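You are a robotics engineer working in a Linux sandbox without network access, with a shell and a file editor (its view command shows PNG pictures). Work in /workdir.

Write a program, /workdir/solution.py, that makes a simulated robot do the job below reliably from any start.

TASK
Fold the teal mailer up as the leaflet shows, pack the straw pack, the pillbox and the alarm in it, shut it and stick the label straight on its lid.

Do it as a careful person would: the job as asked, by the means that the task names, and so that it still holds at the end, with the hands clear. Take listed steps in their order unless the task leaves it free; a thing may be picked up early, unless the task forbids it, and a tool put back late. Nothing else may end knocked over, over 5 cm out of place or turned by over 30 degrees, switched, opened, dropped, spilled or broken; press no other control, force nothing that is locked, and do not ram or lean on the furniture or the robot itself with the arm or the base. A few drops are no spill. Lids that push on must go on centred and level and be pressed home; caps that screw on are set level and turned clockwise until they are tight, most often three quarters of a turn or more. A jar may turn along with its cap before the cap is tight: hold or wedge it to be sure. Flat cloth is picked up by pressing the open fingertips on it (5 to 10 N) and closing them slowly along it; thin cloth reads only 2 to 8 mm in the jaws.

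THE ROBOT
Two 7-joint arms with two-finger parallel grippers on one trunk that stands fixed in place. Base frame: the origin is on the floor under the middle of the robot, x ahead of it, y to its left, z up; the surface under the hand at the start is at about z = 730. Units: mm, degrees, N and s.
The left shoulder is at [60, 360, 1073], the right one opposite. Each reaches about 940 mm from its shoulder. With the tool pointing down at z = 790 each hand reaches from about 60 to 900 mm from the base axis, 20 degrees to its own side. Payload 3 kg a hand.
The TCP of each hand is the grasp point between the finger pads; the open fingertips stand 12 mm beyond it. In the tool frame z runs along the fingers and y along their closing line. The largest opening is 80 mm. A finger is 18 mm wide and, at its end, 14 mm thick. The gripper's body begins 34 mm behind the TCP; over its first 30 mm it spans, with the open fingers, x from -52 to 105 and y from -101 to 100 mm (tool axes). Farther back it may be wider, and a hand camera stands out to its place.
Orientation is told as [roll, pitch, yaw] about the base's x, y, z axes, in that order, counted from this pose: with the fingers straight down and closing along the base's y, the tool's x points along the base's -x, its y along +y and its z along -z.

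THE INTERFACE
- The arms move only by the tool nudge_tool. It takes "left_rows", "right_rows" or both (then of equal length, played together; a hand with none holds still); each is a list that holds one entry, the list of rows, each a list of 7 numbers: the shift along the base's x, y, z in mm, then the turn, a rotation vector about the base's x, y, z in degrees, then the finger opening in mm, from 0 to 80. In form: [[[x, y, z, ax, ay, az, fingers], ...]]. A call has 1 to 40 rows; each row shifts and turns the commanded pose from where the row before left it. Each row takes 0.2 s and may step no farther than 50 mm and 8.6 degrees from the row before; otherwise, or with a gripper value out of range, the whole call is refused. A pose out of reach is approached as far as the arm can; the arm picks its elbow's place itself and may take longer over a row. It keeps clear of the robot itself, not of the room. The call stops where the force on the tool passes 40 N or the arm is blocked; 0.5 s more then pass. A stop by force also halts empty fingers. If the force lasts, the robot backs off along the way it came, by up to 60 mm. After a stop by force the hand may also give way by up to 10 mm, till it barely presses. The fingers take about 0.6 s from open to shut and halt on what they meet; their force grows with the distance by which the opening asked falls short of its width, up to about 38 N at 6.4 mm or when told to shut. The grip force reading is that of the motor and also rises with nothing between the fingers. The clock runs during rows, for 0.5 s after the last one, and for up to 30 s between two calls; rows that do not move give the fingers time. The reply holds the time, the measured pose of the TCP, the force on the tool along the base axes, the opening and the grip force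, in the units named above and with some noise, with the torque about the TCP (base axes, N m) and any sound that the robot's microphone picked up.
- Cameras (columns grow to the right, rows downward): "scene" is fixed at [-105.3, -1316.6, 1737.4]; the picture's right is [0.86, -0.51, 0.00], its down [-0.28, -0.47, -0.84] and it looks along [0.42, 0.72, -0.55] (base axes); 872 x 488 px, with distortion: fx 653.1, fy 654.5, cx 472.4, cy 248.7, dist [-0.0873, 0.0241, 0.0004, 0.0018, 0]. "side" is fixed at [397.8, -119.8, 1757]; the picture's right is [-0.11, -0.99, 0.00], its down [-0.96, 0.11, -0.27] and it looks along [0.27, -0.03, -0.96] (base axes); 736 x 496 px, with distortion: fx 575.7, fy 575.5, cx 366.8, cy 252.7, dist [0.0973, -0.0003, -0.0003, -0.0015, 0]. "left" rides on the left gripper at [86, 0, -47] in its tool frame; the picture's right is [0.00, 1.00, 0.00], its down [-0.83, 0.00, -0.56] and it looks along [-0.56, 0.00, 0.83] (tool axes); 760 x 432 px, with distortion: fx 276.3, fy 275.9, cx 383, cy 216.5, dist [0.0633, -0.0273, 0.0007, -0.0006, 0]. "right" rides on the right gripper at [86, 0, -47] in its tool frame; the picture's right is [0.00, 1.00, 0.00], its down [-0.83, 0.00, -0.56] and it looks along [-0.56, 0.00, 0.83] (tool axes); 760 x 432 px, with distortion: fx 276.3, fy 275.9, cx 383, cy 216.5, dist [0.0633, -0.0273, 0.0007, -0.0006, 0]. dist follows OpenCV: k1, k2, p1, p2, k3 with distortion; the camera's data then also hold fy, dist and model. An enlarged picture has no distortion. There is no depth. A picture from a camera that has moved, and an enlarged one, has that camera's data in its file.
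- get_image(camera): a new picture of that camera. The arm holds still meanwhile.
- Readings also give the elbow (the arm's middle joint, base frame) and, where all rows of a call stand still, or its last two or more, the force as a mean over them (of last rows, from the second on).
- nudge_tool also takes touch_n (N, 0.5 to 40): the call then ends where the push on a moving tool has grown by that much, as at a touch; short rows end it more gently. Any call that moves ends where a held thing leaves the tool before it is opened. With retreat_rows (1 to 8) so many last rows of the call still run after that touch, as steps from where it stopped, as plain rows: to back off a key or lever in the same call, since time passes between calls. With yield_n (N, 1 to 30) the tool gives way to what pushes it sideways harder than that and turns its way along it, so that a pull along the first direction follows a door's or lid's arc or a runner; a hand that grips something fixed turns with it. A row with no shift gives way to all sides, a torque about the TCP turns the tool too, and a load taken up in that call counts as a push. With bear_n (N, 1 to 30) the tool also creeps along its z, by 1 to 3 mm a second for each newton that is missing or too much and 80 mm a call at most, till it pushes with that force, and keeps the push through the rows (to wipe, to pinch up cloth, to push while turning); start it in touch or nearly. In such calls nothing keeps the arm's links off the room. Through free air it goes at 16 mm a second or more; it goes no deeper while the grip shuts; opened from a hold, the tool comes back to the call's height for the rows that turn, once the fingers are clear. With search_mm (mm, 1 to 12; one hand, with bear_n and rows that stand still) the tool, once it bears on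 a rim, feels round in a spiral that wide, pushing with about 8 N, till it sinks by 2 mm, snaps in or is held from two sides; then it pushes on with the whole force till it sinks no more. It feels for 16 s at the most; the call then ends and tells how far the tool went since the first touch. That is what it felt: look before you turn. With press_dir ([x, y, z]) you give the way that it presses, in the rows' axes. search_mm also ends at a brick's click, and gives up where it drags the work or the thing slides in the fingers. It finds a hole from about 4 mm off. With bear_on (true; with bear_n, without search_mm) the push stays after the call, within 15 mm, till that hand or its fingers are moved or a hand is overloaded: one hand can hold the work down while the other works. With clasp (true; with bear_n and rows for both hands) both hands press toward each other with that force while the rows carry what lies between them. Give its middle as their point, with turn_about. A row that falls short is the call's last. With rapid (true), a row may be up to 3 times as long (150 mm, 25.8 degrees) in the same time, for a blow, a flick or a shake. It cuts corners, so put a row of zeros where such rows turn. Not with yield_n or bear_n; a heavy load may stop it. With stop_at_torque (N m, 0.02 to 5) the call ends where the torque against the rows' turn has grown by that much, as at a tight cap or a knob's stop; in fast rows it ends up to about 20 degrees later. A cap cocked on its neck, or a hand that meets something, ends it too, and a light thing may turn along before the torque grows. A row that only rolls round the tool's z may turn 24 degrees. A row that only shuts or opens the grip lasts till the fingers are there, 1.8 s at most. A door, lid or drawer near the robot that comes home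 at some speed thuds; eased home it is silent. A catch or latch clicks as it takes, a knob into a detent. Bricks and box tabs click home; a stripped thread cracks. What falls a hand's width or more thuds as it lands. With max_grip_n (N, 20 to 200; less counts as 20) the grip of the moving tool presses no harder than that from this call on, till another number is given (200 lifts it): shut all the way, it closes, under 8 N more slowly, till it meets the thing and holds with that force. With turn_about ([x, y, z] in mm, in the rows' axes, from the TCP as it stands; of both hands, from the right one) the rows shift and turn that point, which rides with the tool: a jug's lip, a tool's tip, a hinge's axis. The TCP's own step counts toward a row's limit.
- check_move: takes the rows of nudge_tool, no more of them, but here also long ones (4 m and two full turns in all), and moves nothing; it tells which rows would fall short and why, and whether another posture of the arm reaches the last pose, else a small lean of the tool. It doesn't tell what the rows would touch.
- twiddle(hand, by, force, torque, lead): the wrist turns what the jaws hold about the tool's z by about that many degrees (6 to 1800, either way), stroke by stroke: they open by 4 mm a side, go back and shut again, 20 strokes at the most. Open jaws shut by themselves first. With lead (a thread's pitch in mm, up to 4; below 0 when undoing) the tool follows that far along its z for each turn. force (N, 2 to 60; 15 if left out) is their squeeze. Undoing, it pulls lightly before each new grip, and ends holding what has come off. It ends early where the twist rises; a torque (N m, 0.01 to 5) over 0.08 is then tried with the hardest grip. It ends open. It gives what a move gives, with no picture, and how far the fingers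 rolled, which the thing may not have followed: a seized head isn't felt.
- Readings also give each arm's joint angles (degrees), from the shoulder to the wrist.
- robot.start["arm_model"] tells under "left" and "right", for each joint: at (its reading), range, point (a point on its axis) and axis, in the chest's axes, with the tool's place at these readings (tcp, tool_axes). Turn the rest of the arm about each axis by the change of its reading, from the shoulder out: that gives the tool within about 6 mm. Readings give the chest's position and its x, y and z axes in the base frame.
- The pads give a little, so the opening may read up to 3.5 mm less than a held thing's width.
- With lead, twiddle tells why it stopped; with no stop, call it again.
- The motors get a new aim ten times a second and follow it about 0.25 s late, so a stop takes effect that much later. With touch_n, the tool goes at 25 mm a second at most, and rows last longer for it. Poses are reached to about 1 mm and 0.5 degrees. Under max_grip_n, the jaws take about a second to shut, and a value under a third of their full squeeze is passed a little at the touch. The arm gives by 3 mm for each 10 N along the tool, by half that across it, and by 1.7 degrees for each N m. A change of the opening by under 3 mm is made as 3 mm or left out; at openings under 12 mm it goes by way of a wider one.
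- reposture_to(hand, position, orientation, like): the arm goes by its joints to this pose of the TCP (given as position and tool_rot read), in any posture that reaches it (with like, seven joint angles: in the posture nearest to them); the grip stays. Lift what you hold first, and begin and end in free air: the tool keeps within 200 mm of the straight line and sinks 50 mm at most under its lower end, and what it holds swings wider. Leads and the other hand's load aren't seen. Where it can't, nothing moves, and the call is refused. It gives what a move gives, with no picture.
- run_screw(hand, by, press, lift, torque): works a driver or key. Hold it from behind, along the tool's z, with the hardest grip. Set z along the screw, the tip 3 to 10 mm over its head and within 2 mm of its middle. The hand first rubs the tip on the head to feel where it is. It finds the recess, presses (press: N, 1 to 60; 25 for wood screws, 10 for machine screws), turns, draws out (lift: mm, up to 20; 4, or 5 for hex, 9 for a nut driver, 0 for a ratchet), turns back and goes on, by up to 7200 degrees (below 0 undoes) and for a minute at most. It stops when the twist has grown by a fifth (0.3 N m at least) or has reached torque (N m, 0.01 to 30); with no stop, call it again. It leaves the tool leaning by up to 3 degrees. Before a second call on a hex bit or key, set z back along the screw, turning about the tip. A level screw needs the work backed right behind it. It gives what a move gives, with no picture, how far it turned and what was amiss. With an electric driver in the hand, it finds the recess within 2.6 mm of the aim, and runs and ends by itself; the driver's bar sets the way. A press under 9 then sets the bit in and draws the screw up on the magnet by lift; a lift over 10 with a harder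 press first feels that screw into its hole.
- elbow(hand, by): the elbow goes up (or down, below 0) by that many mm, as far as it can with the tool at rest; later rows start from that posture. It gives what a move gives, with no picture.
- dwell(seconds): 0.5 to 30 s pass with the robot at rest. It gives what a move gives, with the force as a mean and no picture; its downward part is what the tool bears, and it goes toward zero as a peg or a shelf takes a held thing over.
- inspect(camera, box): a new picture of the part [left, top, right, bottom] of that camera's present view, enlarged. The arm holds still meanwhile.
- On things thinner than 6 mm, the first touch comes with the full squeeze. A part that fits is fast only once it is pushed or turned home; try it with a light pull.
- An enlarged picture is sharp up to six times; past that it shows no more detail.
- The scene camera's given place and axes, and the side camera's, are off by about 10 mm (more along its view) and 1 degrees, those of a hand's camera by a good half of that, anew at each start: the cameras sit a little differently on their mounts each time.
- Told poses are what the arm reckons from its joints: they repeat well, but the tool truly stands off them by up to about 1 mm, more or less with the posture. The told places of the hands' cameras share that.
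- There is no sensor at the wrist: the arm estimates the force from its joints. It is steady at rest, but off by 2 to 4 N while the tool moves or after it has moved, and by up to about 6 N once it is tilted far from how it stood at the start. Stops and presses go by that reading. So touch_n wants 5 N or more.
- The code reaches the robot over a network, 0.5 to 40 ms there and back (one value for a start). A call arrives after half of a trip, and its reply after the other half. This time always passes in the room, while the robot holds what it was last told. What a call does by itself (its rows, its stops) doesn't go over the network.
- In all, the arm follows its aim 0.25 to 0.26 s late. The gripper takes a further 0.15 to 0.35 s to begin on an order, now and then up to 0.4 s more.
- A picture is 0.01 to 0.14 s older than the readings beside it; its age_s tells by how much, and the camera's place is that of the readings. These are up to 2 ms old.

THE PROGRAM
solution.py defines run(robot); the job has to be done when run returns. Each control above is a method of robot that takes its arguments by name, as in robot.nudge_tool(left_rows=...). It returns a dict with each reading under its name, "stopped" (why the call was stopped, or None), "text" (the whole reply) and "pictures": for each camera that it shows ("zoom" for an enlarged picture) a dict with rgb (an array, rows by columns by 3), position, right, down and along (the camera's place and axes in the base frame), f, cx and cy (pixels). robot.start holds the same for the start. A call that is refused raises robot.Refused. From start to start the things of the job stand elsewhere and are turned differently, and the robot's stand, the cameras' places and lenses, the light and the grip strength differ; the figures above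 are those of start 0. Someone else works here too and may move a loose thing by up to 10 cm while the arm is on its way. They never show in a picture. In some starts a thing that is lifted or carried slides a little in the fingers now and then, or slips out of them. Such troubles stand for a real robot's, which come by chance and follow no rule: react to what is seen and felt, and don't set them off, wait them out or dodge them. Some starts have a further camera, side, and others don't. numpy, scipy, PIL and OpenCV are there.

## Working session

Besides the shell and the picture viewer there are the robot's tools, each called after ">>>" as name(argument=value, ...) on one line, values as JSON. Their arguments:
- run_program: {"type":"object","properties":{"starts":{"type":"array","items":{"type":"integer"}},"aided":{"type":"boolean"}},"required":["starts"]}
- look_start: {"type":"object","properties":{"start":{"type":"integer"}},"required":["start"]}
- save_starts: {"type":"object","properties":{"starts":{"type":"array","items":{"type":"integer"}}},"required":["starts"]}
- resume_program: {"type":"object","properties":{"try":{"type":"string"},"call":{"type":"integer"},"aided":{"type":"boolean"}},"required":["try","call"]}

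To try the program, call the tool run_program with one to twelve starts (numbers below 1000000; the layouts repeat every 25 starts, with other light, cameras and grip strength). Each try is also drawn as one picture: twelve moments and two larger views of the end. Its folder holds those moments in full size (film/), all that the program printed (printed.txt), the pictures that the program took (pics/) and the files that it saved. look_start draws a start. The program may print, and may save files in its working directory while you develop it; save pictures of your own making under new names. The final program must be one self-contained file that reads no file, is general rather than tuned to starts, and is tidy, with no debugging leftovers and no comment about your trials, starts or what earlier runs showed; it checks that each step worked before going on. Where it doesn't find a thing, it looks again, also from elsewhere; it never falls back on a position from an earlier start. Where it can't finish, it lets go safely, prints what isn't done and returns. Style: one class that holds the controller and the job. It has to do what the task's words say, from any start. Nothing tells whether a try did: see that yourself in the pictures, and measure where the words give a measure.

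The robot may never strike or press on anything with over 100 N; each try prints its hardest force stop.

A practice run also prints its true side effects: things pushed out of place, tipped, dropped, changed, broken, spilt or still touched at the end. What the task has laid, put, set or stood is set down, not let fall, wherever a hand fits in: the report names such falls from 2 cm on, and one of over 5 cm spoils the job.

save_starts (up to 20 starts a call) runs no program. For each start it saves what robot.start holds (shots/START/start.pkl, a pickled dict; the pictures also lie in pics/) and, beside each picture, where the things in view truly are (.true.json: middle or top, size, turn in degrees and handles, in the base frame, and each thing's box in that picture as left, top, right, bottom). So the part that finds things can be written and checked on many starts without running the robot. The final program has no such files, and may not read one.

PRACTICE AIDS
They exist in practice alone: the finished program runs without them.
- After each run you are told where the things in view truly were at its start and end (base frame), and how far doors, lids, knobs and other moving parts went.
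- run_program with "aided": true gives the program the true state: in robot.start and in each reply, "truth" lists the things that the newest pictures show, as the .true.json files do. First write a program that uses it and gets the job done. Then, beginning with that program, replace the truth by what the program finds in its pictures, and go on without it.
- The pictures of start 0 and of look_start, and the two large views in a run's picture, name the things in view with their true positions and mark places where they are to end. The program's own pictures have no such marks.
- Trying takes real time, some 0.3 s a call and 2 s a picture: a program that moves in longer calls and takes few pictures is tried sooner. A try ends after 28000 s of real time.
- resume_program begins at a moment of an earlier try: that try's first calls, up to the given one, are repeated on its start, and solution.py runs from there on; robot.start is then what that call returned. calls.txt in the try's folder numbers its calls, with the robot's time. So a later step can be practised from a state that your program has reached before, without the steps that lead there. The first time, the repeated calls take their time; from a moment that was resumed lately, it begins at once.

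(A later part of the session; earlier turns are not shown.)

```bash
cd /workdir; cat src/a_head.py src/b_arm.py
```

```text
"""Folds the teal mailer, packs it, shuts it and labels it with two arms and their cameras.

Units are mm, degrees, N and s. The mailer's frame has its origin under the middle of the floor
panel, X along the long side, Y toward the lid and Z up. A pose is (TCP, tool axes, jaw opening).
Steps that are done on both sides are written for the right side and mirrored for the left.
"""
from contextlib import suppress
from functools import partial

import cv2
import numpy as np
from scipy.spatial.distance import cdist
from scipy.spatial.transform import Rotation

HANDS = ('left', 'right')
SIDES = {1: 'right', -1: 'left'}
TABLE = 730.0
UP = np.array([0.0, 0.0, 1.0])
TOOL_DOWN = np.diag([-1.0, 1.0, -1.0])
TIP = 12.3                      # from the TCP to the fingertips
CARD = 2.7                      # thickness of the card
HALF = CARD / 2
LID_TOP = 65.7
SET_TIME = 10                   # a crease that is held bent for so long springs back least
ELBOW_ROOM = 570.0              # with the hands so far ahead the elbows swing freely
TRAVEL = 250                    # fingertips at this height pass over the upright lid

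COLOURS = {'table': (140, 125, 97), 'pink': (165, 100, 120), 'red': (125, 40, 35),
           'orange': (150, 75, 32), 'yellow': (150, 120, 28), 'green': (45, 95, 48),
           'teal': (40, 88, 86), 'blue': (40, 63, 112), 'violet': (78, 45, 108),
           'grey': (80, 80, 77), 'white': (180, 177, 166), 'black': (42, 44, 46)}
PALETTE = [(name, np.multiply(colour, light)) for name, colour in COLOURS.items()
           for light in ((1,) if name in ('grey', 'white') else (1, 0.5, 0.27))]
# For each thing: length, width, foot and top of its coloured part; its colours; the colours
# that tell it from the others; and the colours around it.
THINGS = {'straw pack': ((130, 36, 0, 16), 'pink', 'pink', 'table teal'),
          'pillbox': ((119, 32, 16, 16), 'red orange yellow green teal blue violet', 'green blue violet', 'table'),
          'alarm': ((62, 40, 9, 15), 'grey black red', 'red pink', 'table teal'),
          'label': ((55, 80, 75, 75), 'white', 'white', 'grey black')}
FEEDER = (120, 118, 0, 75)
ITEMS = ('straw pack', 'pillbox', 'alarm')
LEAFLET = np.array([(-210, 0, 0), (210, 0, 0), (210, 96, 265), (-210, 96, 265)], float)
LABEL_AHEAD = 43                # from the feeder's middle to the label's
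LABEL_TAB = 26                  # the stiff end of the label that overhangs the peel bar
LABEL_GRIP = 17                 # how much of that the fingers take
LABEL_X = 21                    # where the leaflet shows the label on the lid
PLAN_STEP = 4                   # the grid on which the table is mapped
PLAN = np.mgrid[200.0:1100:PLAN_STEP, -700.0:750:PLAN_STEP].transpose(1, 2, 0)


# ---------------------------------------------------------------------------- geometry

def cos_sin(angle):
    return np.cos(np.radians(angle)), np.sin(np.radians(angle))


def wrap(angle, period=360):
    return (angle + period / 2) % period - period / 2


def turn(vector):
    """The matrix of a rotation vector."""
    return cv2.Rodrigues(np.radians(np.array(vector, float)))[0]


def turn_between(first, second):
    return Rotation.from_matrix(second @ first.T).as_rotvec(degrees=True)


def frame(place):
    """Origin and axes of something that stands on the table at (x, y, yaw)."""
    return np.array([place[0], place[1], TABLE]), turn([0, 0, place[2]])


def placed(place, points):
    """Points of a thing's own frame, flat or with heights, in the base frame."""
    origin, axes = frame(place)
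    points = np.asarray(points, float)
    size = points.shape[-1]
    return points @ axes[:size, :size].T + origin[:size]


def offset_to(start, goal, period=360):
    """The shift and the shortest turn from one place to another."""
    return np.r_[np.subtract(goal, start)[:2], wrap(goal[2] - start[2], period)]


def near(start, goal, distance, angle, period=360):
    x, y, yaw = offset_to(start, goal, period)
    return np.hypot(x, y) < distance and abs(yaw) < angle


def between(start, goal):
    """Places a few mm and degrees apart that lead from one place to another."""
    offset = offset_to(start, goal)
    count = int(max(np.hypot(*offset[:2]) / 12, abs(offset[2]) / 3)) + 2
    return list(start + np.linspace(0, 1, count)[:, None] * offset)


def rectangle(length, width):
    return np.array([(-1, -1), (1, -1), (1, 1), (-1, 1)]) * (length / 2, width / 2)


def at_height(points, z):
    return np.c_[points, np.full(len(points), float(z))]


def feeder_of(label):
    """The feeder's place for a label's, whose tab points along its -Y."""
    return np.r_[placed(label, (0, LABEL_AHEAD)), label[2]]


def rim_samples(outline, spacing):
    """Points along a counter-clockwise outline, and its outward normals there."""
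    points, normals = [], []
    for start, end in zip(outline, np.roll(outline, -1, 0)):
        length = np.linalg.norm(end - start)
        count = max(1, int(length / spacing))
        points += [start + (end - start) * (i + 0.5) / count for i in range(count)]
        normals += [np.array([end[1] - start[1], start[0] - end[0]]) / length] * count
    return np.array(points), np.array(normals)


def distance_outside(outline, points):
    """How far each point lies outside an outline; below zero inside it."""
    outline = np.asarray(outline, np.float32)
    return -np.array([cv2.pointPolygonTest(outline, (float(x), float(y)), True) for x, y in points])


def climb(score, start, steps, halvings):
    """Maximises a score by stepping along one coordinate at a time."""
    best, steps = np.array(start, float), np.array(steps, float)
    top = score(best)
    for _ in range(halvings + 1):
        for _ in range(20):
            before = top
            for move in np.diag(steps):
                for trial in (best + move, best - move):
                    value = score(trial)
                    if value > top:
                        best, top = trial, value
                        break
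            if top == before:
                break
        steps /= 2
    return best, top


# ---------------------------------------------------------------------------- the mailer

def mailer_panels():
    """For each panel: its parent, its crease, its outline in the flat blank and its rim."""
    def both_x(half):
        return half + [(-x, y) for x, y in half[::-1]]

    def both_y(half):
        return half + [(x, -y) for x, y in half[::-1]]

    ear = [(90, 55), (133.5, 54.8), (137.5, 59), (137.3, 96.5), (112.5, 111), (90, 112.3)]
    wing = [(82, 118), (91, 118.8), (98.5, 121.5), (109, 128), (121, 139.3), (128.5, 148.5),
            (136, 160), (136, 189), (82, 208.7)]
    flap = [(77.4, 214.4), (77.5, 248), (76, 257), (70.5, 265), (64, 269.5), (56, 271.3)]
    front = [(1, -103.4), (7, -106), (12, -114), (90, -114), (90, -51.5)]
    rows = [('floor', None, (0, 0), (0, 0), both_x([(93.3, -51.5), (93.3, 51.5)])),
            ('front wall', 'floor', (0, -51.5), (0, -1), both_x(front)),
            ('back wall', 'floor', (0, 51.5), (0, 1), both_x([(90, 51.5), (90, 114.5)])),
            ('lid', 'back wall', (0, 114.5), (0, 1), both_x([(82.5, 114.5), (82.5, 214.4)])),
            ('tuck flap', 'lid', (0, 214.4), (0, 1), both_x(flap))]
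    for sign, side in SIDES.items():
        for name, parent, crease, outline in (
                ('front ear', 'front wall', 90, [(x, -y) for x, y in ear]),
                ('back ear', 'back wall', 90, ear),
                ('outer wall', 'floor', 93.3, both_y([(93.3, 53), (156.3, 53)])),
                ('wall top', f'{side} outer wall', 156.3, both_y([(156.3, 49), (163, 48.6)])),
                ('inner wall', f'{side} wall top', 163, both_y([(163, 48.6), (224.2, 45.5)])),
                ('lid wing', 'lid', 82, wing)):
            rows.append((f'{side} {name}', parent, (sign * crease, 0), (sign, 0),
                         [(sign * x, y) for x, y in outline]))
    panels = {}
    for name, parent, crease, outward, outline in rows:
        outline = np.array(outline, float)
        if cv2.contourArea(outline.astype(np.float32), oriented=True) < 0:
            outline = outline[::-1]
        rim, normals = rim_samples(outline, 6)
        panels[name] = dict(parent=parent, crease=np.array([*crease, HALF]), outline=outline,
                            axis=np.cross([*outward, 0], UP), rim=rim, normals=normals)
    for name, panel in panels.items():
        beyond = panel['rim'] + panel['normals']
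        joined = [other for key, other in panels.items()
                  if key == panel['parent'] or other['parent'] == name]
        panel['creased'] = np.any([distance_outside(other['outline'], beyond) < 0
                                   for other in joined], axis=0)
    return panels


PANELS = mailer_panels()


def panel_frames(place, fold):
    """For each panel, the shift and turn that take it from the flat blank to the base frame."""
    frames = {}
    for name, panel in PANELS.items():
        if panel['parent'] is None:
            frames[name] = frame(place)
            continue
        shift, axes = frames[panel['parent']]
        bend = turn(panel['axis'] * fold[name])
        frames[name] = shift + axes @ (panel['crease'] - bend @ panel['crease']), axes @ bend
    return frames


def mailer_points(place, fold, names=PANELS):
    frames = panel_frames(place, fold)
    return np.vstack([at_height(PANELS[name]['rim'][::2], HALF) @ frames[name][1].T + frames[name][0]
                      for name in names])


def blank_supported(place, edge):
    return placed(place, (0, 45))[0] > edge + 45


def facing_height(view, shift, axes):
    """The height in the blank of that face of a panel which a camera sees."""
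    return CARD if (view['eye'] - shift) @ axes[:, 2] > HALF else 0.0


def mailer_faces(view, frames):
    return [at_height(PANELS[name]['outline'], facing_height(view, shift, axes)) @ axes.T + shift
            for name, (shift, axes) in frames.items()]


# ---------------------------------------------------------------------------- pictures

def aim_view(view, mount):
    """The view with its camera set off from the told place by a turn and a shift of its mount."""
    axes = turn(mount[:3]) @ view['told axes']
    return dict(view, axes=axes, eye=view['told eye'] + mount[3:] @ view['told axes'])


def project(view, points):
    seen = (points - view['eye']) @ view['axes'].T
    depth = np.maximum(seen[..., 2], 5)
    x, y = seen[..., 0] / depth, seen[..., 1] / depth
    k1, k2, p1, p2, k3 = view['dist']
    r2 = np.minimum(x * x + y * y, 3)
    gain = 1 + r2 * (k1 + r2 * (k2 + r2 * k3))
    u = x * gain + 2 * p1 * x * y + p2 * (r2 + 2 * x * x)
    v = y * gain + p1 * (r2 + 2 * y * y) + 2 * p2 * x * y
    return np.clip(np.stack([u, v], -1) * view['focal'] + view['centre'], -5000, 5000)


def sample(image, pixels):
    pixels = np.asarray(pixels, np.float32)
    return cv2.remap(image, pixels[..., 0], pixels[..., 1], cv2.INTER_LINEAR,
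                     borderMode=cv2.BORDER_CONSTANT)


def paint(shape, polygons, scale=1.0):
    mask = np.zeros(shape, np.uint8)
    for polygon in polygons:
        corners = np.round(((polygon + 0.5) * scale - 0.5) * 8).astype(np.int32)
        cv2.fillPoly(mask, [corners], 1, shift=3)
    return mask


def hull(pixels):
    return cv2.convexHull(pixels.astype(np.float32))[:, 0]


def hide(view, solids):
    """Marks what some convex solids cover in a view as not to be used."""
    outlines = [hull(project(view, solid)) for solid in solids
                if ((solid - view['eye']) @ view['axes'][2]).min() > 10]
    view['free'] = view['free'] * (1 - cv2.dilate(paint(view['free'].shape, outlines), np.ones((15, 15))))


def block_corners(size):
    return np.vstack([at_height(rectangle(*size[:2]), z) for z in size[2:]])


def overlap(votes, polygons, scale=1.0):
    """The sum of a map of votes within the polygons."""
    return cv2.sumElems(votes * paint(votes.shape, polygons, scale))[0]


def name_colours(rgb):
    """For each pixel, the number of the nearest in PALETTE; hue counts more than brightness."""
    def features(colours):
        logs = np.log(colours + 10)
        return logs - 0.72 * logs.mean(-1, keepdims=True)

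    known = features(np.array([colour for _, colour in PALETTE], np.float32))
    seen = features(cv2.GaussianBlur(rgb, (0, 0), 0.7))
    return np.argmax(seen @ known.T - (known ** 2).sum(1) / 2, -1).astype(np.uint8)


def coloured(view, names):
    return np.array([name in names.split() for name, _ in PALETTE])[view['colours']]


def colour_votes(view, wanted, tolerated='grey'):
    """+1 where a view shows the wanted colours, 0 where tolerated ones or the robot, else -1."""
    return np.float32(np.where(coloured(view, wanted), 1, coloured(view, tolerated) - 1)) * view['free']


def covered(views, votes, corners):
    """The sum of the views' votes within the outline of a solid."""
    return sum(overlap(vote, [hull(project(view, corners))]) for view, vote in zip(views, votes))


def filled(views, colours, corners):
    """The share of a solid's visible outline that shows certain colours."""
    shown = covered(views, [coloured(view, colours) * view['free'] for view in views], corners)
    return shown / max(150, covered(views, [view['free'] for view in views], corners))


def fit_solid(views, colours, corners_at, start, steps):
    """Finds the values for which a solid's outline covers certain colours best; and their share."""
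    votes = [colour_votes(view, colours) for view in views]
    values, _ = climb(lambda values: covered(views, votes, corners_at(values)), start, steps, 5)
    return values, filled(views, colours, corners_at(values))


def plan_patch(length, width, yaw):
    """A rectangle as a filter on the grid of PLAN."""
    return paint((51, 51), [25 + placed((0, 0, yaw), rectangle(length, width))[:, ::-1] / PLAN_STEP])


def edge_offsets(image, pixels, normals, reach):
    """Along each normal: how far off the image drops most, and by how much."""
    steps = np.arange(-reach - 3, reach + 3.01, 0.5)
    profiles = sample(image, pixels[:, None] + steps[:, None] * normals[:, None])
    drops = np.maximum(profiles[:, :-4] - profiles[:, 4:], 0)
    steps = steps[2:-2]
    peaks = steps[np.argmax(drops * np.exp(-0.5 * (steps / reach) ** 2), 1)]
    weights = drops ** 2 * (np.abs(steps - peaks[:, None]) <= 2) + 1e-9
    return weights @ steps / weights.sum(1), np.sqrt(weights.max(1))


def unit_normals(view, points, along, beyond):
    """Pixels of rim points, and the normals in the picture that point out of their face."""
    pixels = project(view, points)
    tangent = project(view, points + along) - pixels
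    normals = np.c_[tangent[:, 1], -tangent[:, 0]]
    normals /= np.linalg.norm(normals, axis=1, keepdims=True) + 1e-9
    outward = np.sum((project(view, points + beyond) - pixels) * normals, 1)
    return pixels, normals * np.where(outward < 0, -1, 1)[:, None]


def mailer_edges(view, frames, reach):
    """Matches the model's outline with the teal's: (panel, points, normals, pixels seen)."""
    faces = [project(view, face) for face in mailer_faces(view, frames)]
    model = cv2.morphologyEx(paint(view['teal'].shape, faces), cv2.MORPH_CLOSE, np.ones((5, 5)))
    matches, expected = [], 0
    for name, (shift, axes) in frames.items():
        panel = PANELS[name]
        near = facing_height(view, shift, axes)
        points = at_height(panel['rim'], near)
        beyond = at_height(panel['normals'], 0)
        points = points + beyond * HALF * 0.7 * panel['creased'][:, None]
        pixels, normals = unit_normals(view, points @ axes.T + shift,
                                       np.cross(UP, beyond) @ axes.T, beyond @ axes.T)
        across = pixels[:, None] + np.array([-4, 0, 2.5, 5])[:, None] * normals[:, None]
        on_outline = (sample(model, across)[:, 2:] == 0).all(1)
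        on_outline &= (sample(view['free'], across) > 0).all(1)
        offsets, drops = edge_offsets(view['green'], pixels, normals, reach)
        seen = pixels + offsets[:, None] * normals
        teal = sample(view['teal'], seen[:, None] + np.array([-2, 2.5])[:, None] * normals[:, None])
        good = on_outline & (drops > 6) & (teal[:, 0] > 0) & (teal[:, 1] == 0)
        expected += on_outline.sum()
        if good.any():
            matches.append((name, points[good], normals[good], seen[good]))
    return matches, expected


def refine(misses, start, prior, spread, tolerance):
    """One robust Gauss-Newton step; also gives the misses before it and the uncertainty."""
    miss = misses(start)
    slopes = np.array([(misses(start + step) - miss) / 0.1 for step in 0.1 * np.eye(len(start))]).T
    weights = 1 / (1 + (miss / tolerance) ** 2) ** 2 / 2
    inverse = np.linalg.inv(slopes.T @ (slopes * weights[:, None]) + np.diag(1 / spread ** 2))
    step = inverse @ (slopes.T @ (miss * weights) + (start - prior) / spread ** 2)
    return start - step, miss, np.sqrt(np.diag(inverse))


# ---------------------------------------------------------------------------- hands and arms

def tool(camera, lean=0.0, toward=0.0):
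    """Tool axes by headings: the camera's side of the hand, and where the hand leans."""
    cos, sin = cos_sin(toward)
    return turn([-lean * sin, lean * cos, 0]) @ turn([0, 0, camera - 180]) @ TOOL_DOWN


def leaning(right, forward, camera=-90):
    """Tool axes for a hand that leans to the right and toward the front wall."""
    return tool(camera, np.hypot(right, forward), np.degrees(np.arctan2(-forward, right)))


def pose(point, axes, jaws, on=(0, 0, TIP)):
    """The pose that puts a point on the tool, by default the tip, at a point."""
    return np.array(point, float) - axes @ on, axes, jaws


def lifted(start, height, jaws=None):
    return start[0] + height * UP, start[1], start[2] if jaws is None else jaws


def moved(start, shift):
    return start[0] + shift, start[1], start[2]


def gripping(start, jaws):
    return start[0], start[1], jaws


def withdrawn(start, distance):
    """A pose drawn back along its own fingers."""
    return start[0] - distance * start[1][:, 2], start[1], start[2]


def swung_about(start, point, vector):
    """A pose carried along by a turn about a point."""
    return point + turn(vector) @ (start[0] - point), turn(vector) @ start[1], start[2]


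def tip_at(start, height):
    """A pose moved up or down, so that upright fingertips would be at a height over the table."""
    return lifted(start, TABLE + height + TIP - start[0][2])


def overhead(start, height=TRAVEL):
    return max(start, tip_at(start, height), key=lambda step: step[0][2])


def posed(place, poses, side=1):
    """Poses of a thing's own frame in the base frame; mirrored for the left side."""
    origin, axes = frame(place)
    return [(origin + axes @ (tcp * [side, 1, 1]), axes @ (spin * [[side], [1], [1]] * [1, side, 1]), jaws)
            for tcp, spin, jaws in poses]


def heading(hand, axes):
    """How far a hand is turned from the middle of its range, in which its camera is outward."""
    return wrap(np.degrees(np.arctan2(axes[1, 0], axes[0, 0])) - (90 if hand == 'left' else -100))


def divided(starts, paths, speed, spin):
    """Cuts the paths of one or both hands into poses that lie one row apart."""
    steps, starts = [], dict(starts)
    for goals in zip(*paths.values()):
        legs = {}
        for hand, (tcp, axes, jaws) in zip(paths, goals):
            start, start_axes, _ = starts[hand]
            yaw = heading(hand, axes) - heading(hand, start_axes)
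            yaw = yaw * UP * (abs(yaw) > 120)
            legs[hand] = tcp - start, yaw, turn_between(turn(yaw) @ start_axes, axes), jaws
        count = max(int(max(np.linalg.norm(shift) / speed, (abs(yaw[2]) + np.linalg.norm(rest)) / spin) + 0.999)
                    for shift, yaw, rest, _ in legs.values())
        for part in np.linspace(0, 1, max(count, 1) + 1)[1:]:
            steps.append({hand: (starts[hand][0] + part * shift,
                                 turn(part * rest) @ turn(part * yaw) @ starts[hand][1], jaws)
                          for hand, (shift, yaw, rest, jaws) in legs.items()})
        starts.update(steps[-1])
    return steps


def finger_corners(jaws, sign):
    return np.array([(side * x, sign * (jaws / 2 + y), z) for side in (1, -1) for x, y, z in (
        (9, 0, TIP), (9, 14, TIP), (10.5, 26, -24), (10.5, 26, -40), (10.5, 11, -40), (9, 0, -8))])


CUBE = np.indices((2, 2, 2)).reshape(3, -1).T * 2 - 1
# Boxes as their lowest and highest corners. The first of each set widens with the jaws.
HAND_BOXES = np.array([((-10, -19, -34), (10, 19, TIP)), ((-22, -101, -112), (22, 101, -34)),
                       ((-52, -14, -90), (0, 14, -45)), ((28, -17, -104), (112, 17, -45)),
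                       ((-44, -44, -290), (44, 44, -105))], float)
LOADED_BOXES = np.vstack([HAND_BOXES, [((-85, -22, -8), (85, 22, TIP + 10))]])
BLANK_BOXES = np.array([((-228, -53, 0), (228, 53, 30)), ((-138, -114, 0), (138, 205, 30)),
                        ((-78, 0, 0), (78, 272, 30)), ((-175, -95, 0), (175, 95, 30))], float)
TRAY_BOXES = np.array([((-228, -53, 0), (228, 53, 30)), ((-140, -70, 0), (140, 70, 70)),
                       ((-136, 0, 60), (136, 110, 150))], float)


def box_gap(boxes, poses, points):
    """How near some boxes, carried through poses, come to points; below zero they touch."""
    origins, axes, jaws = (np.array(column) for column in zip(*poses))
    local = (points - origins[:, None]) @ axes
    gaps = []
    for number, (low, high) in enumerate(boxes):
        half = (high - low) / 2 + (number == 0) * jaws[:, None, None] * [0, 0.5, 0]
        gaps.append((np.abs(local - (low + high) / 2) - half).max(-1).min())
    return min(gaps)


def sweep_gap(sweep, points):
    """The same for a sweep: a list of (boxes, poses)."""
    return min(box_gap(boxes, poses, points) for boxes, poses in sweep)


def sliding(boxes, *places):
    """The sweep of the mailer along a route."""
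    return [(boxes, [(*frame(place), 0) for leg in zip(places, places[1:]) for place in between(*leg)])]


def block_points(place, size):
    rim = rim_samples(rectangle(*size[:2]), 12)[0]
    return placed(place, np.vstack([at_height(rim, z) for z in np.arange(size[3], 0, -25)]))


def leaflet_points(place):
    across, up = np.mgrid[0:1:22j, 0.03:1:12j].reshape(2, -1, 1)
    return placed(place, LEAFLET[0] + across * (LEAFLET[1] - LEAFLET[0]) + up * (LEAFLET[3] - LEAFLET[0]))


def lowest_corner(axes, jaws):
    """The point of the fingertips that meets a level surface first."""
    corners = np.array([(x, y, TIP) for x in (-9, 9) for y in (-jaws / 2 - 14, jaws / 2 + 14)])
    heights = corners @ axes[2]
    return corners[heights < heights.min() + 0.3].mean(0)


def arm_model(start, hand):
    told = start['arm_model'][hand]
    chest, chest_axes = np.array(start['chest position']), np.array(start['chest axes'])
    axes = np.array(told['axis']) @ chest_axes
    axes /= np.linalg.norm(axes, axis=1, keepdims=True)
    tool_axes = Rotation.from_matrix((np.array(told['tool_axes']) @ chest_axes).T).as_matrix()
    return dict(at=np.array(told['at']), range=np.array(told['range']), axes=axes,
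                cross=np.array([np.cross(np.eye(3), axis) for axis in axes]),
                points=chest + np.array(told['point']) @ chest_axes, tool=tool_axes,
                tcp=chest + np.array(told['tcp']) @ chest_axes, sign=1 if hand == 'right' else -1)


def forward(arm, postures):
    """For rows of joint angles: the joints' points and axes, the TCP and the tool's axes."""
    spin, shift = np.tile(np.eye(3), (len(postures), 1, 1)), np.zeros((len(postures), 3))
    points, axes = [], []
    for j, cross in enumerate(arm['cross']):
        cos, sin = cos_sin((postures[:, j] - arm['at'][j])[:, None, None])
        points.append(spin @ arm['points'][j] + shift)
        axes.append(spin @ arm['axes'][j])
        spin = spin @ (np.eye(3) + sin * cross + (1 - cos) * (cross @ cross))
        shift = points[-1] - spin @ arm['points'][j]
    return np.stack(points, 1), np.stack(axes, 1), spin @ arm['tcp'] + shift, spin @ arm['tool']


def step_toward(arm, postures, tcp, tool_axes):
    """The smallest change of the joints toward a pose, as the arm's own controller makes it."""
    points, axes, now, spin = forward(arm, postures)
    error = np.c_[(tcp - now) / 300,
                  Rotation.from_matrix(tool_axes @ spin.transpose(0, 2, 1)).as_rotvec()]
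    rates = np.concatenate([np.cross(axes, now[:, None] - points) / 300, axes], 2)
    gram = rates.transpose(0, 2, 1) @ rates + 1e-5 * np.eye(6)
    change = np.degrees(rates @ np.linalg.solve(gram, error[..., None]))[..., 0]
    return postures + np.clip(change, -20, 20)


def follow(arm, postures, path):
    """The postures that the arm has at each pose of a path, for several that it may start in."""
    _, _, tcps, spins = forward(arm, postures[:1])
    start, start_axes, passed = tcps[0], spins[0], [postures]
    for tcp, axes, _ in path:
        swing = turn_between(start_axes, axes)
        count = int(max(np.linalg.norm(tcp - start) / 12, np.linalg.norm(swing) / 2.5) + 0.95)
        for i in range(1, count + 1):
            postures = step_toward(arm, postures, start + (tcp - start) * i / count,
                                   turn(swing * i / count) @ start_axes)
        passed.append(postures)
        start, start_axes = tcp, axes
    return np.array(passed)


def overreach(arm, poses):
    """By how much the wrist, in the worst of some poses, is too far from the shoulder or too near."""
    x, y, z = np.array([(tcp - arm['points'][0]) @ axes for tcp, axes, _ in poses]).T
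    spans = np.hypot(np.hypot(x, y) - 88, z - 208)
    return max(spans.max() - 708, 262 - spans.min())


def postures_for(arm, tcp, axes, near, count=60):
    """Postures that reach a pose, found from a given one and from others spread over the range."""
    low, high = arm['range'].T
    postures = np.random.default_rng(0).uniform(0, 1, (count, 7))
    postures = low + (high - low) * (0.5 + (postures - 0.5) * [0.6, 0.4, 0.5, 0.5, 0.8, 0.5, 0.8])
    postures[:, 1] += 30
    postures[0] = near
    for _ in range(40):
        postures = np.clip(step_toward(arm, postures, tcp, axes), low + 1, high - 1)
    _, _, tcps, spins = forward(arm, postures)
    return postures[(np.linalg.norm(tcps - tcp, axis=1) < 1) & (np.abs(spins - axes).max((1, 2)) < 0.01)]


def joint_room(arm, postures):
    return np.minimum(postures - arm['range'][:, 0], arm['range'][:, 1] - postures).min(-1)


def elbow_swings(arm, posture):
    """The chain of postures in which the tool stays where it is, and this one's number in it."""
    _, _, tcp, spin = forward(arm, posture[None])
    chains = []
    for sign in (1, -1):
        now, way, chain = posture[None], sign * np.array([-1.0, 0, 1, 0, 0, 0, 0]), []
        for i in range(1, 61):
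            points, axes, _, _ = forward(arm, now)
            free = np.linalg.svd(np.c_[np.cross(axes[0], tcp - points[0]) / 300, axes[0]].T)[2][-1]
            way = free * np.sign(free @ way)
            now = step_toward(arm, now + 4 * way, tcp[0], spin[0])
            if joint_room(arm, now)[0] < min(8, joint_room(arm, posture)):
                break
            if i % 3 == 0:
                chain.append(step_toward(arm, now, tcp[0], spin[0])[0])
        chains.append(chain)
    return np.array(chains[1][::-1] + [posture] + chains[0]), len(chains[1])


def shortfall(value, wanted):
    return np.maximum(wanted - value, 0)


def crowding(gap):
    """The cost of a gap between the arms."""
    return 4 * shortfall(gap, 32) + 0.3 * shortfall(gap, 70)


BALL_RADII = np.array([75, 60, 60, 38, 40, 50, 52, 52, 48, 50, 47])


def arm_balls(arm, postures):
    """Middles of the balls that stand for the arm, from the elbow to the hand."""
    points, axes, tcp, spin = forward(arm, postures.reshape(-1, 7))
    wrist, along, bulge = points[:, 4], arm['sign'] * axes[:, 4], arm['sign'] * axes[:, 5]
    balls = [points[:, 3]]
    balls += [wrist - back * along + out * bulge for back, out in (
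        (300, 0), (230, 0), (150, 62), (80, 78), (0, 88), (0, 40), (0, -10))]
    balls += [tcp - back * spin[:, :, 2] for back in (247, 182, 117)]
    return np.stack(balls, 1).reshape(*postures.shape[:-1], len(BALL_RADII), 3)


def arm_gap(first, second):
    """The narrowest gap between the balls of two arms."""
    apart = np.linalg.norm(first[..., :, None, :] - second[..., None, :, :], axis=-1)
    return (apart - BALL_RADII[:, None] - BALL_RADII).min((-1, -2))
```

```bash
cd /workdir; cat src/c_paths.py
```

```text
# ---------------------------------------------------------------------------- the hands' paths
# A path is a dict of strokes; a stroke is (poses in the mailer's frame, mm a row, degrees a row).

def resting_on(point, axes, jaws):
    return pose(point, axes, jaws, lowest_corner(axes, jaws))


REST = pose((170, 0, TRAVEL), tool(0, 12, 0), 80)
ASIDE = moved(REST, (55, 0, 0))
# Ways to hold the mailer down: the pose at the touch, and the force.
HOLDS = {'beside the floor': (resting_on((100, 21, CARD), tool(90, 21, 90), 80), 24),
         'outer wall': (resting_on((147, 0, CARD), tool(0, 20, 0), 50), 20),
         'top of the front wall': (pose((55, -57, 63.5), leaning(-15, 0), 0, (0, 95, -34)), 19),
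         'top of the side wall': (pose((86.5, -15, 65.2), tool(0), 0, (-52, 0, -45)), 20)}


def poses_of(path):
    return [step for poses, _, _ in path.values() for step in poses]


def working(place, stage):
    """The sweep of both hands through the poses of a stage of the work."""
    return [(HAND_BOXES, posed(place, poses, side)) for side, poses in stage.items()]


def caging(corner, camera, z=0.8, out=0):
    """Shut fingertips in a corner of the blank's outline, between an ear and a side."""
    tip = np.array((153, 63.5) if camera % 180 else (148, 68.5)) + out
    return pose((*corner * tip, z), tool(camera), 0)


def grips_for(name):
    """Ways to grip an item, in its own frame: (pose, width, awkwardness). Only 0 to 10 can pack."""
    length, width = THINGS[name][0][:2]
    ways = [(camera, width, shift) for camera in (0, 180) for shift in (0, -18, 18)]
    ways += [(camera, length, 0) for camera in (90, 270) if length < 70]
    return [(pose((shift, 0, 8), tool(camera, lean, camera + 180), min(span + 18, 80)), span,
             abs(shift) / 4 + lean + 25 * (span != width))
            for camera, span, shift in ways for lean in (0, 20, 32, 44)]


def front_wall_path():
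    """One pad hooks the wall where it overhangs the table, raises it and bends it well over."""
    def hook(out, z, lean, jaws, depth):
        return pose((58, -51.5 - out, z), tool(0, lean, -90), jaws, (0, jaws / 2, TIP - depth))

    def swung(angle):
        cos, sin = cos_sin(angle)
        length, depth = (62.5, np.interp(angle, [30, 90], [6, 12])) if angle <= 90 else (50, 0)
        return hook(length * cos + HALF * sin - np.interp(angle, [0, 15, 40, 80], [2, 4, 3, 0]),
                    HALF + length * sin - HALF * cos, np.interp(angle, [50, 90], [18, 5]),
                    np.interp(angle, [45, 90], [80, 30]), depth)

    return dict(approach=([hook(76, 60, 18, 80, 6), hook(76, 14, 18, 80, 6)], 25, 8),
                touch=([hook(71, 0, 18, 80, 6), hook(61.5, 0, 18, 80, 6)], 2, 8),
                lift=([swung(angle) for angle in (4, 8, 14, 20, 30, 40, 50, 60, 70, 80, 90)], 3, 8),
                bend=([swung(angle) for angle in (105, 120, 135, 145, 151)], 4, 8),
                leave=([hook(out, z, 5, 30, 0) for out, z in ((-25, 48), (15, 50), (15, 100))], 10, 8))


def clamp(jaws=0, x=55, right=8, forward=0):
    """The front wall between the fingers, which make it lean forward by some degrees."""
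    return swung_about(pose((x, -51.5, 37), leaning(right, 0, 0), jaws), np.array([0, -51.5, HALF]), [forward, 0, 0])


def tilted(start, angle, pivot):
    """A pose that rides with the mailer while its right side is tilted up about the line X = pivot."""
    return swung_about(start, np.array([pivot, 0, 0.0]), [0, -angle, 0])


def tilting(start, angles, pivot):
    """The same for the hand of the other side, through some angles."""
    return [tilted(start, -angle, -pivot) for angle in angles]


def finely(rows, parts):
    """The rows of a table, with further ones put in between them."""
    return np.array([np.interp(np.arange(0, len(rows) - 0.99, 1 / parts), range(len(rows)), column)
                     for column in np.transpose(rows)]).T


BACK_CLAMP = clamp(0, -20, -10, 7)
BACK_PIVOT = -215
EAR_CLAMP = clamp(0, 66, 12, 6)


def back_raising(wall=0, lid=0):
    """The mailer's tilt, and the slopes of the back wall and the lid, while these are raised."""
    rows = [(tilt, max(wall, low), slope) for tilt, low, slope in ((21, 12, 22), (16, 30, 38), (8, 50, 50))
            if slope > lid + 5]
    return finely([(np.interp(lid, [22, 38, 55], [21, 16, 0]), wall, lid), *rows, (0, 70, 52)], 3)


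def wing_pinch(wall, lid, jaws=0):
    """Fingers that come from the side onto a wing, for given slopes of the back wall and the lid."""
    cos, sin = cos_sin(wall)
    ridge = np.array([0, 51.5 + 63 * cos, HALF + 63 * sin])
    return swung_about(pose(ridge + [104, 0, 57], tool(0, 50, 0), jaws), ridge, [lid - 90, 0, 0])


def back_wall_path(raising):
    """Pinches a wing of the lid while the mailer is tilted; bends the back wall well over under the
    hand that holds the front wall, and then the lid upright again."""
    def through(*slopes):
        return [wing_pinch(*pair) for pair in finely(slopes, 3)]

    rise = [tilted(wing_pinch(wall, lid), tilt, BACK_PIVOT) for tilt, wall, lid in raising]
    entry, rest = gripping(rise[0], 80), wing_pinch(85, 73, 40)
    return dict(approach=([lifted(withdrawn(entry, 65), 110), withdrawn(entry, 65)], 25, 8),
                enter=([entry], 10, 8),
                rise=(rise, 7, 4),
                bend=(through((70, 52), (100, 51), (125, 47), (151, 47)), 4, 4),
                right=(through((140, 46), (105, 49), (75, 56), (68, 74), (68, 92)), 6, 4),
                ease=(through((68, 92), (76, 78), (85, 73)), 6, 4),
                leave=([withdrawn(rest, 55), lifted(withdrawn(rest, 55), 100)], 20, 8))


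def righting_path(wall=68, lid=65):
    """Sets the back wall upright again after it has given way."""
    entry, rest = wing_pinch(wall, lid, 70), wing_pinch(87, 81, 40)
    return dict(approach=([lifted(withdrawn(entry, 65), 60), withdrawn(entry, 65), entry], 15, 8),
                bend=([wing_pinch(91, 85)], 4, 4),
                ease=([gripping(rest, 0)], 4, 4),
                leave=([withdrawn(rest, 55), lifted(withdrawn(rest, 55), 100)], 20, 8))


def ear_push(end, angle, length, z, axes, jaws, fingers, height):
    """The pose in which fingers touch the ear at the front (end -1) or back (1) from outside."""
    cos, sin = cos_sin(angle)
    along, inward = np.array([cos, -end * sin, 0]), np.array([-sin, -end * cos, 0])
    corners = np.array([(side * (9 + up / 24), finger * (jaws / 2 + out * (14 + up / 3)), TIP - up)
                        for side in (1, -1) for finger in fingers for out in (0, 1) for up in (0, height)])
    lead = corners @ axes.T @ inward
    weights = np.exp(lead - lead.max())
    tcp = [90, end * 52.5, 0] + length * along - HALF * inward - axes @ (weights @ corners / weights.sum())
    tcp[2] += z - min((tcp + axes @ [0, finger * (jaws / 2 + 7), TIP])[2] for finger in fingers)
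    return tcp, axes, jaws


EAR_BENDS = (0, 15, 32, 50, 70, 90, 108, 125, 140, 155, 165)


def back_ear_path():
    """One finger reaches behind the ear, under the lid's wing, and sweeps it well inward."""
    def push(angle, out=0, up=0):
        yaw, lean, z, jaws = (np.interp(angle, (-16, 15, 50, 90, 125, 155), values) for values in (
            (0, 0, -30, -70, -90, -90), (37, 30, 25, 25, 26, 30), (30, 30, 33, 35, 35, 36), (80, 64, 34, 34, 34, 34)))
        return ear_push(1, angle, 38 + out, z + up, tool(yaw, lean, yaw), jaws, (-1,), 14)

    return dict(approach=([moved(push(0, out, up), (0, 14, 0)) for out, up in ((55, 50), (30, 5), (3, 0))], 20, 8),
                bend=([push(angle) for angle in EAR_BENDS], 6, 5),
                leave=([push(140, -6), push(118, -12), push(104, -14, 6), push(104, -14, 70)], 10, 8))


def front_ear_path():
    def push(angle, up=0):
        right, forward, length, z = (np.interp(angle, (0, 45, 90, 130, 155), values) for values in (
            (8, 20, 21, 15, 12), (14, 12, 6, 6, 6), (41, 41, 37, 33, 35), (26, 28, 29, 28, 27)))
        return ear_push(-1, angle, length, z + up, leaning(right, forward), 0, (1, -1), 18)

    return dict(approach=([push(-36, 70), push(-36)], 20, 8),
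                bend=([push(angle) for angle in EAR_BENDS], 6, 5),
                leave=([push(angle) for angle in (140, 115, 90, 70)] + [push(70, 70)], 10, 8))


SIDE_LENGTH = 131               # from the outer wall's crease to the end of the inner wall


def roll_path(raised=0):
    """Raises a side unless it is raised already, rolls its inner wall over the ears, and pinches
    the double wall together."""
    def tip(out, z, lean=22, depth=0):
        return pose((93.3 + out, -15, z), tool(0, lean, 0), 0, (-9, 0, TIP - depth))

    def heel(x, z, lean, jaws):
        return pose((x, -22, z), leaning(lean, 11), jaws, (0, jaws / 2 + 14, TIP))

    def pad(x, z, jaws, lean=0, forward=0):
        return pose((x, -22, z), leaning(lean, forward), jaws, (0, jaws / 2, TIP))

    def outer_pad(x, z):
        return pose((x, -22, z), leaning(22, 11), 80, (0, -40, TIP))

    ending = dict(down=([pad(50, 52, 56, 14, 8), pad(54, 38, 48, 6, 3), pad(60, 29, 44)], 4, 8),
                  pinch=([pad(70, 26, 28), pad(78, 25, 20)] + [pad(85.3, 25, 8)] * 5, 4, 8),
                  leave=([pad(72, 100, 36, 0, 10), pose((190, -40, 130), tool(-60), 36)], 15, 8))
    if raised:
        x, z = np.array([118, -8]) + 63 * np.array(cos_sin(raised))
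        return dict(approach=([outer_pad(x + 15, 130), outer_pad(x, min(z, 45))], 20, 8),
                    over=([outer_pad(118, 45), outer_pad(102, 45)], 4, 8), **ending)
    lift = [tip(*(SIDE_LENGTH + 1) * np.array(cos_sin(angle)), 24, 20) for angle in (14, 20, 30, 42, 55)]
    over = ((118, 107, 22, 40), (93, 110, 22, 80), (72, 107, 22, 80), (56, 95, 22, 80),
            (45, 80, 22, 80), (40, 73, 21, 80))
    return dict(approach=([tip(SIDE_LENGTH + 16, 120), tip(SIDE_LENGTH + 16, 30)], 25, 8),
                wedge=([tip(SIDE_LENGTH + 16, 14), lift[0]], 6, 8),
                lift=(lift + [pose((162, -18, 88), leaning(24, 7, -45), 0), heel(143, 97, 22, 0)], 6, 6),
                over=([heel(*point) for point in over], 4, 8), **ending)


def lid_point(x, tilt, up, flap=0, along=0, out=0):
    """A point up the lid, which tilts forward from upright, and along its flap; out of their faces."""
    (cos, sin), (flap_cos, flap_sin) = cos_sin(tilt), cos_sin(tilt + flap)
    return np.array([x, 51.5 - up * sin - along * flap_sin + out * flap_cos,
                     63 + HALF + up * cos + along * flap_cos + out * flap_sin])


FLAP_BEND = 118                 # the flap keeps some spring, which is what holds the lid shut
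FLAP_REST = 0.6 * FLAP_BEND
SHUT = {'lid': 90, 'tuck flap': 90}


def flap_path(lid=-12, bent=0):
    """Pinches the tuck flap, and bends it forward while it takes the lid back out of the way."""
    def pinch(tilt, flap, jaws=0, along=35):
        return pose(lid_point(20, tilt, 100, flap, along), tool(0, tilt + flap, -90), jaws)

    bend = ((-20, 24), (-35, 44), (-52, 64), (-68, 82), (-80, 95), (-90, 106), (-101, FLAP_BEND))
    return dict(approach=([pinch(lid, bent, 70, 90), pinch(lid, bent, 70)], 20, 8),
                bend=([pinch(tilt, flap) for tilt, flap in bend if tilt < lid or flap == FLAP_BEND], 8, 4),
                ease=([pinch(-80, 94), pinch(-62, FLAP_REST + 2)], 8, 4),
                leave=([pinch(-62, FLAP_REST + 2, 30, 100)], 20, 8))


def wing_path():
    """One pad hooks a wing of the lid, which leans back, and bends it well over the lid."""
    def hook(out, z, lean, jaws, tilt=0, up=42, back=28):
        lid, axes = turn([32 + tilt, 0, 0]), leaning(lean, -back)
        tcp, _, _ = pose((82 + out, up, z), axes, jaws, (0, -jaws / 2, TIP))
        return lid_point(0, 0, 0) + lid @ tcp, lid @ axes, jaws

    def swung(angle, tilt=0):
        lean = np.interp(angle, [0, 60], [32, 43])
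        cos, sin = cos_sin(angle)
        inward = np.array(cos_sin(90 - lean) if angle < 90 - lean else (cos, sin))
        out, z = (54 * np.array([cos, sin]) - 12 * inward
                  + np.interp(angle, [120, 160], [HALF, 7]) * np.array([sin, -cos]))
        return hook(out, z, lean, np.interp(angle, [30, 90], [80, 40]), tilt,
                    np.interp(angle, [60, 130], [42, 37]), np.interp(angle, [100, 160], [28, 14]))

    bend = ((0, 0), (20, 3), (40, 3), (60, 3), (80, 2), (100, 0), (120, -3), (135, -6), (148, -9), (158, -11))
    return dict(approach=([hook(66, 70, 32, 80), hook(58, -22, 32, 80), hook(47, -22, 32, 80)], 20, 8),
                bend=([swung(*angles) for angles in bend], 6, 5),
                leave=([swung(135, -5), swung(110, -2), swung(85), hook(16, 44, 43, 40), hook(60, 90, 35, 40)], 12, 8))


def packing_path(shift, width, z):
    """Takes an item, gripped 8 mm over its foot, down between the front wall and the lid."""
    lean = 10 if z < 30 else 6
    low = max(z + 9 + width / 2 * cos_sin(lean)[1], 27)

    def tip(y, height, jaws=0):
        return pose((shift, y, height), tool(0, lean, -90), jaws)

    return dict(bring=([tip(-30, 130)], 25, 8),
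                approach=([tip(-15, 95), tip(3, low + 25)], 15, 8),
                lower=([tip(3, low)], 4, 8),
                leave=([tip(3, low + 25, width + 6), tip(-15, 95, width + 6), tip(-40, 170, width + 6)], 15, 8))


def lid_raising_path():
    """The fingers push the lid from behind, far enough forward that it stays about upright."""
    def push(tilt, lean, depth, up=101):
        return pose(lid_point(25, tilt, up, out=HALF), tool(-90, lean, 90), 0, (9, 0, TIP - depth))

    return dict(approach=([push(-40, 20, -90, 150), push(-76, 20, 12, 115), push(-76, 20, 12)], 25, 8),
                bend=([push(tilt, 20, 14) for tilt in (-60, -45, -30)] + [push(-18, 15, 14), push(0, 10, 0, 82)]
                      + [push(tilt, 5, 0, 80) for tilt in (20, 35, 50)], 7, 4),
                leave=([push(tilt, 5, 0, 80) for tilt in (35, 20, 0)] + [push(-5, 5, 0, 170)], 15, 8))


def closing_path(jaws=46):
    """The fingers straddle the flap's crease, curl the flap in past the front wall and push it home."""
    def straddle(tilt, flap, below):
        rear = lid_point(-15, tilt, 100 - below, out=HALF)
        front = min((lid_point(-15, tilt, 100, flap, along, HALF) for along in np.arange(20, 56, 0.25)),
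                    key=lambda point: abs(np.linalg.norm(point - rear) - jaws))
        _, y, z = rear - front
        return pose((rear + front) / 2, tool(0, np.degrees(np.arctan2(z, y)), -90), jaws)

    def push(tilt, lean, below):
        return pose(lid_point(-15, tilt, 100 - below, out=HALF), tool(0, lean, -90), jaws, (0, -jaws / 2, TIP))

    curl = [straddle(*angles) for angles in (
        (8, FLAP_REST, 14), (20, FLAP_REST + 4, 20), (30, 85, 27), (38, 100, 35),
        (44, 110, 41), (50, 115, 44), (56, 115, 45), (62, 114, 45))]
    home = [push(*angles) for angles in ((64, 20, 40), (66, 8, 34), (70, -5, 30), (78, -12, 28), (86, -12, 28))]
    tcp, axes, _ = curl[0]
    return dict(approach=([(tcp + [0, 25, 90], axes, jaws), (tcp + [0, 25, 6], axes, jaws)], 25, 8),
                curl=(curl, 4, 4), home=(home, 4, 4))


def peeling_path(lean=45):
    """In the label's frame: pinches its tab in the plane that runs through the tab's root, and peels."""
    cos, sin = cos_sin(lean)
    root = LABEL_TAB - 40

    def tip(y, z, jaws=0):
        return pose((0, y, FEEDER[3] + z), tool(0, lean, -90), jaws)

    y, z = root - (LABEL_TAB - LABEL_GRIP) * sin, (LABEL_TAB - LABEL_GRIP) * cos
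    return dict(approach=([tip(-90, 90, 50), tip(y - 32, z + 2, 50)], 20, 8),
                enter=([tip(y, z, 50)], 4, 8),
                pinch=([tip(y, z)] * 6, 4, 8),
                peel=([tip(y, z) for y, z in ((-18, 26), (-5, 48), (5, 70), (5, 110))], 4, 8))


def laying_path():
    """Lowers the hanging label till its far end lies on the lid; draws the fingers off its tab."""
    def tip(y, z, jaws=0):
        return pose((LABEL_X, y, LID_TOP + z), tool(0, 52, -90), jaws, (0, 0, TIP - 4))

    return dict(approach=([tip(-9, 130), tip(-9, 58)], 15, 8),
                lay=([tip(-9.3, 44.5), tip(-17.5, 31), tip(-21.5, 19)], 3, 8),
                release=([tip(-17.5, 24, 13)] * 4, 3, 8),
                leave=([tip(-25, 26, 13), tip(-40, 30, 13), tip(-60, 34, 13)], 3, 8),
                away=([tip(-70, 130, 13)], 25, 8))


# The peeled label in the tool's frame; the left hand's hold on it, and the pose from which that hand sees it.
LABEL_HELD = np.array([(x, y, TIP - LABEL_GRIP + z) for x in (-27.5, 27.5) for y, z in ((0, 0), (0, 26), (7, 80))])
LABEL_PIN = resting_on((LABEL_X, 32, LID_TOP), tool(90, 32, 90), 0)
LABEL_WATCH = moved(LABEL_PIN, (0, 58, 80))


def stage_poses(*uses):
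    """All poses that the right (1) and the left hand (-1) pass, from (side, poses) pairs."""
    return {side: [step for other, poses in uses if other == side for step in poses] for side in SIDES}


def holding(*names):
    return [HOLDS[name][0] for name in names]


WALL_STAGE = stage_poses((1, holding('beside the floor') + tilting(BACK_CLAMP, back_raising()[:, 0], BACK_PIVOT)),
                         (-1, poses_of(front_wall_path()) + poses_of(back_wall_path(back_raising()))))
TRAY_STAGE = stage_poses(
    *[(side, poses_of(path)) for side in SIDES
      for path in (back_ear_path(), righting_path(), front_ear_path(), roll_path())],
    *[(side, holding('outer wall') + [clamp(), EAR_CLAMP]) for side in SIDES])
LID_STAGE = stage_poses(
    *[(side, poses_of(wing_path())) for side in SIDES],
    (1, holding('top of the front wall', 'top of the side wall') + poses_of(laying_path())),
    (-1, poses_of(flap_path()) + poses_of(lid_raising_path())))
```

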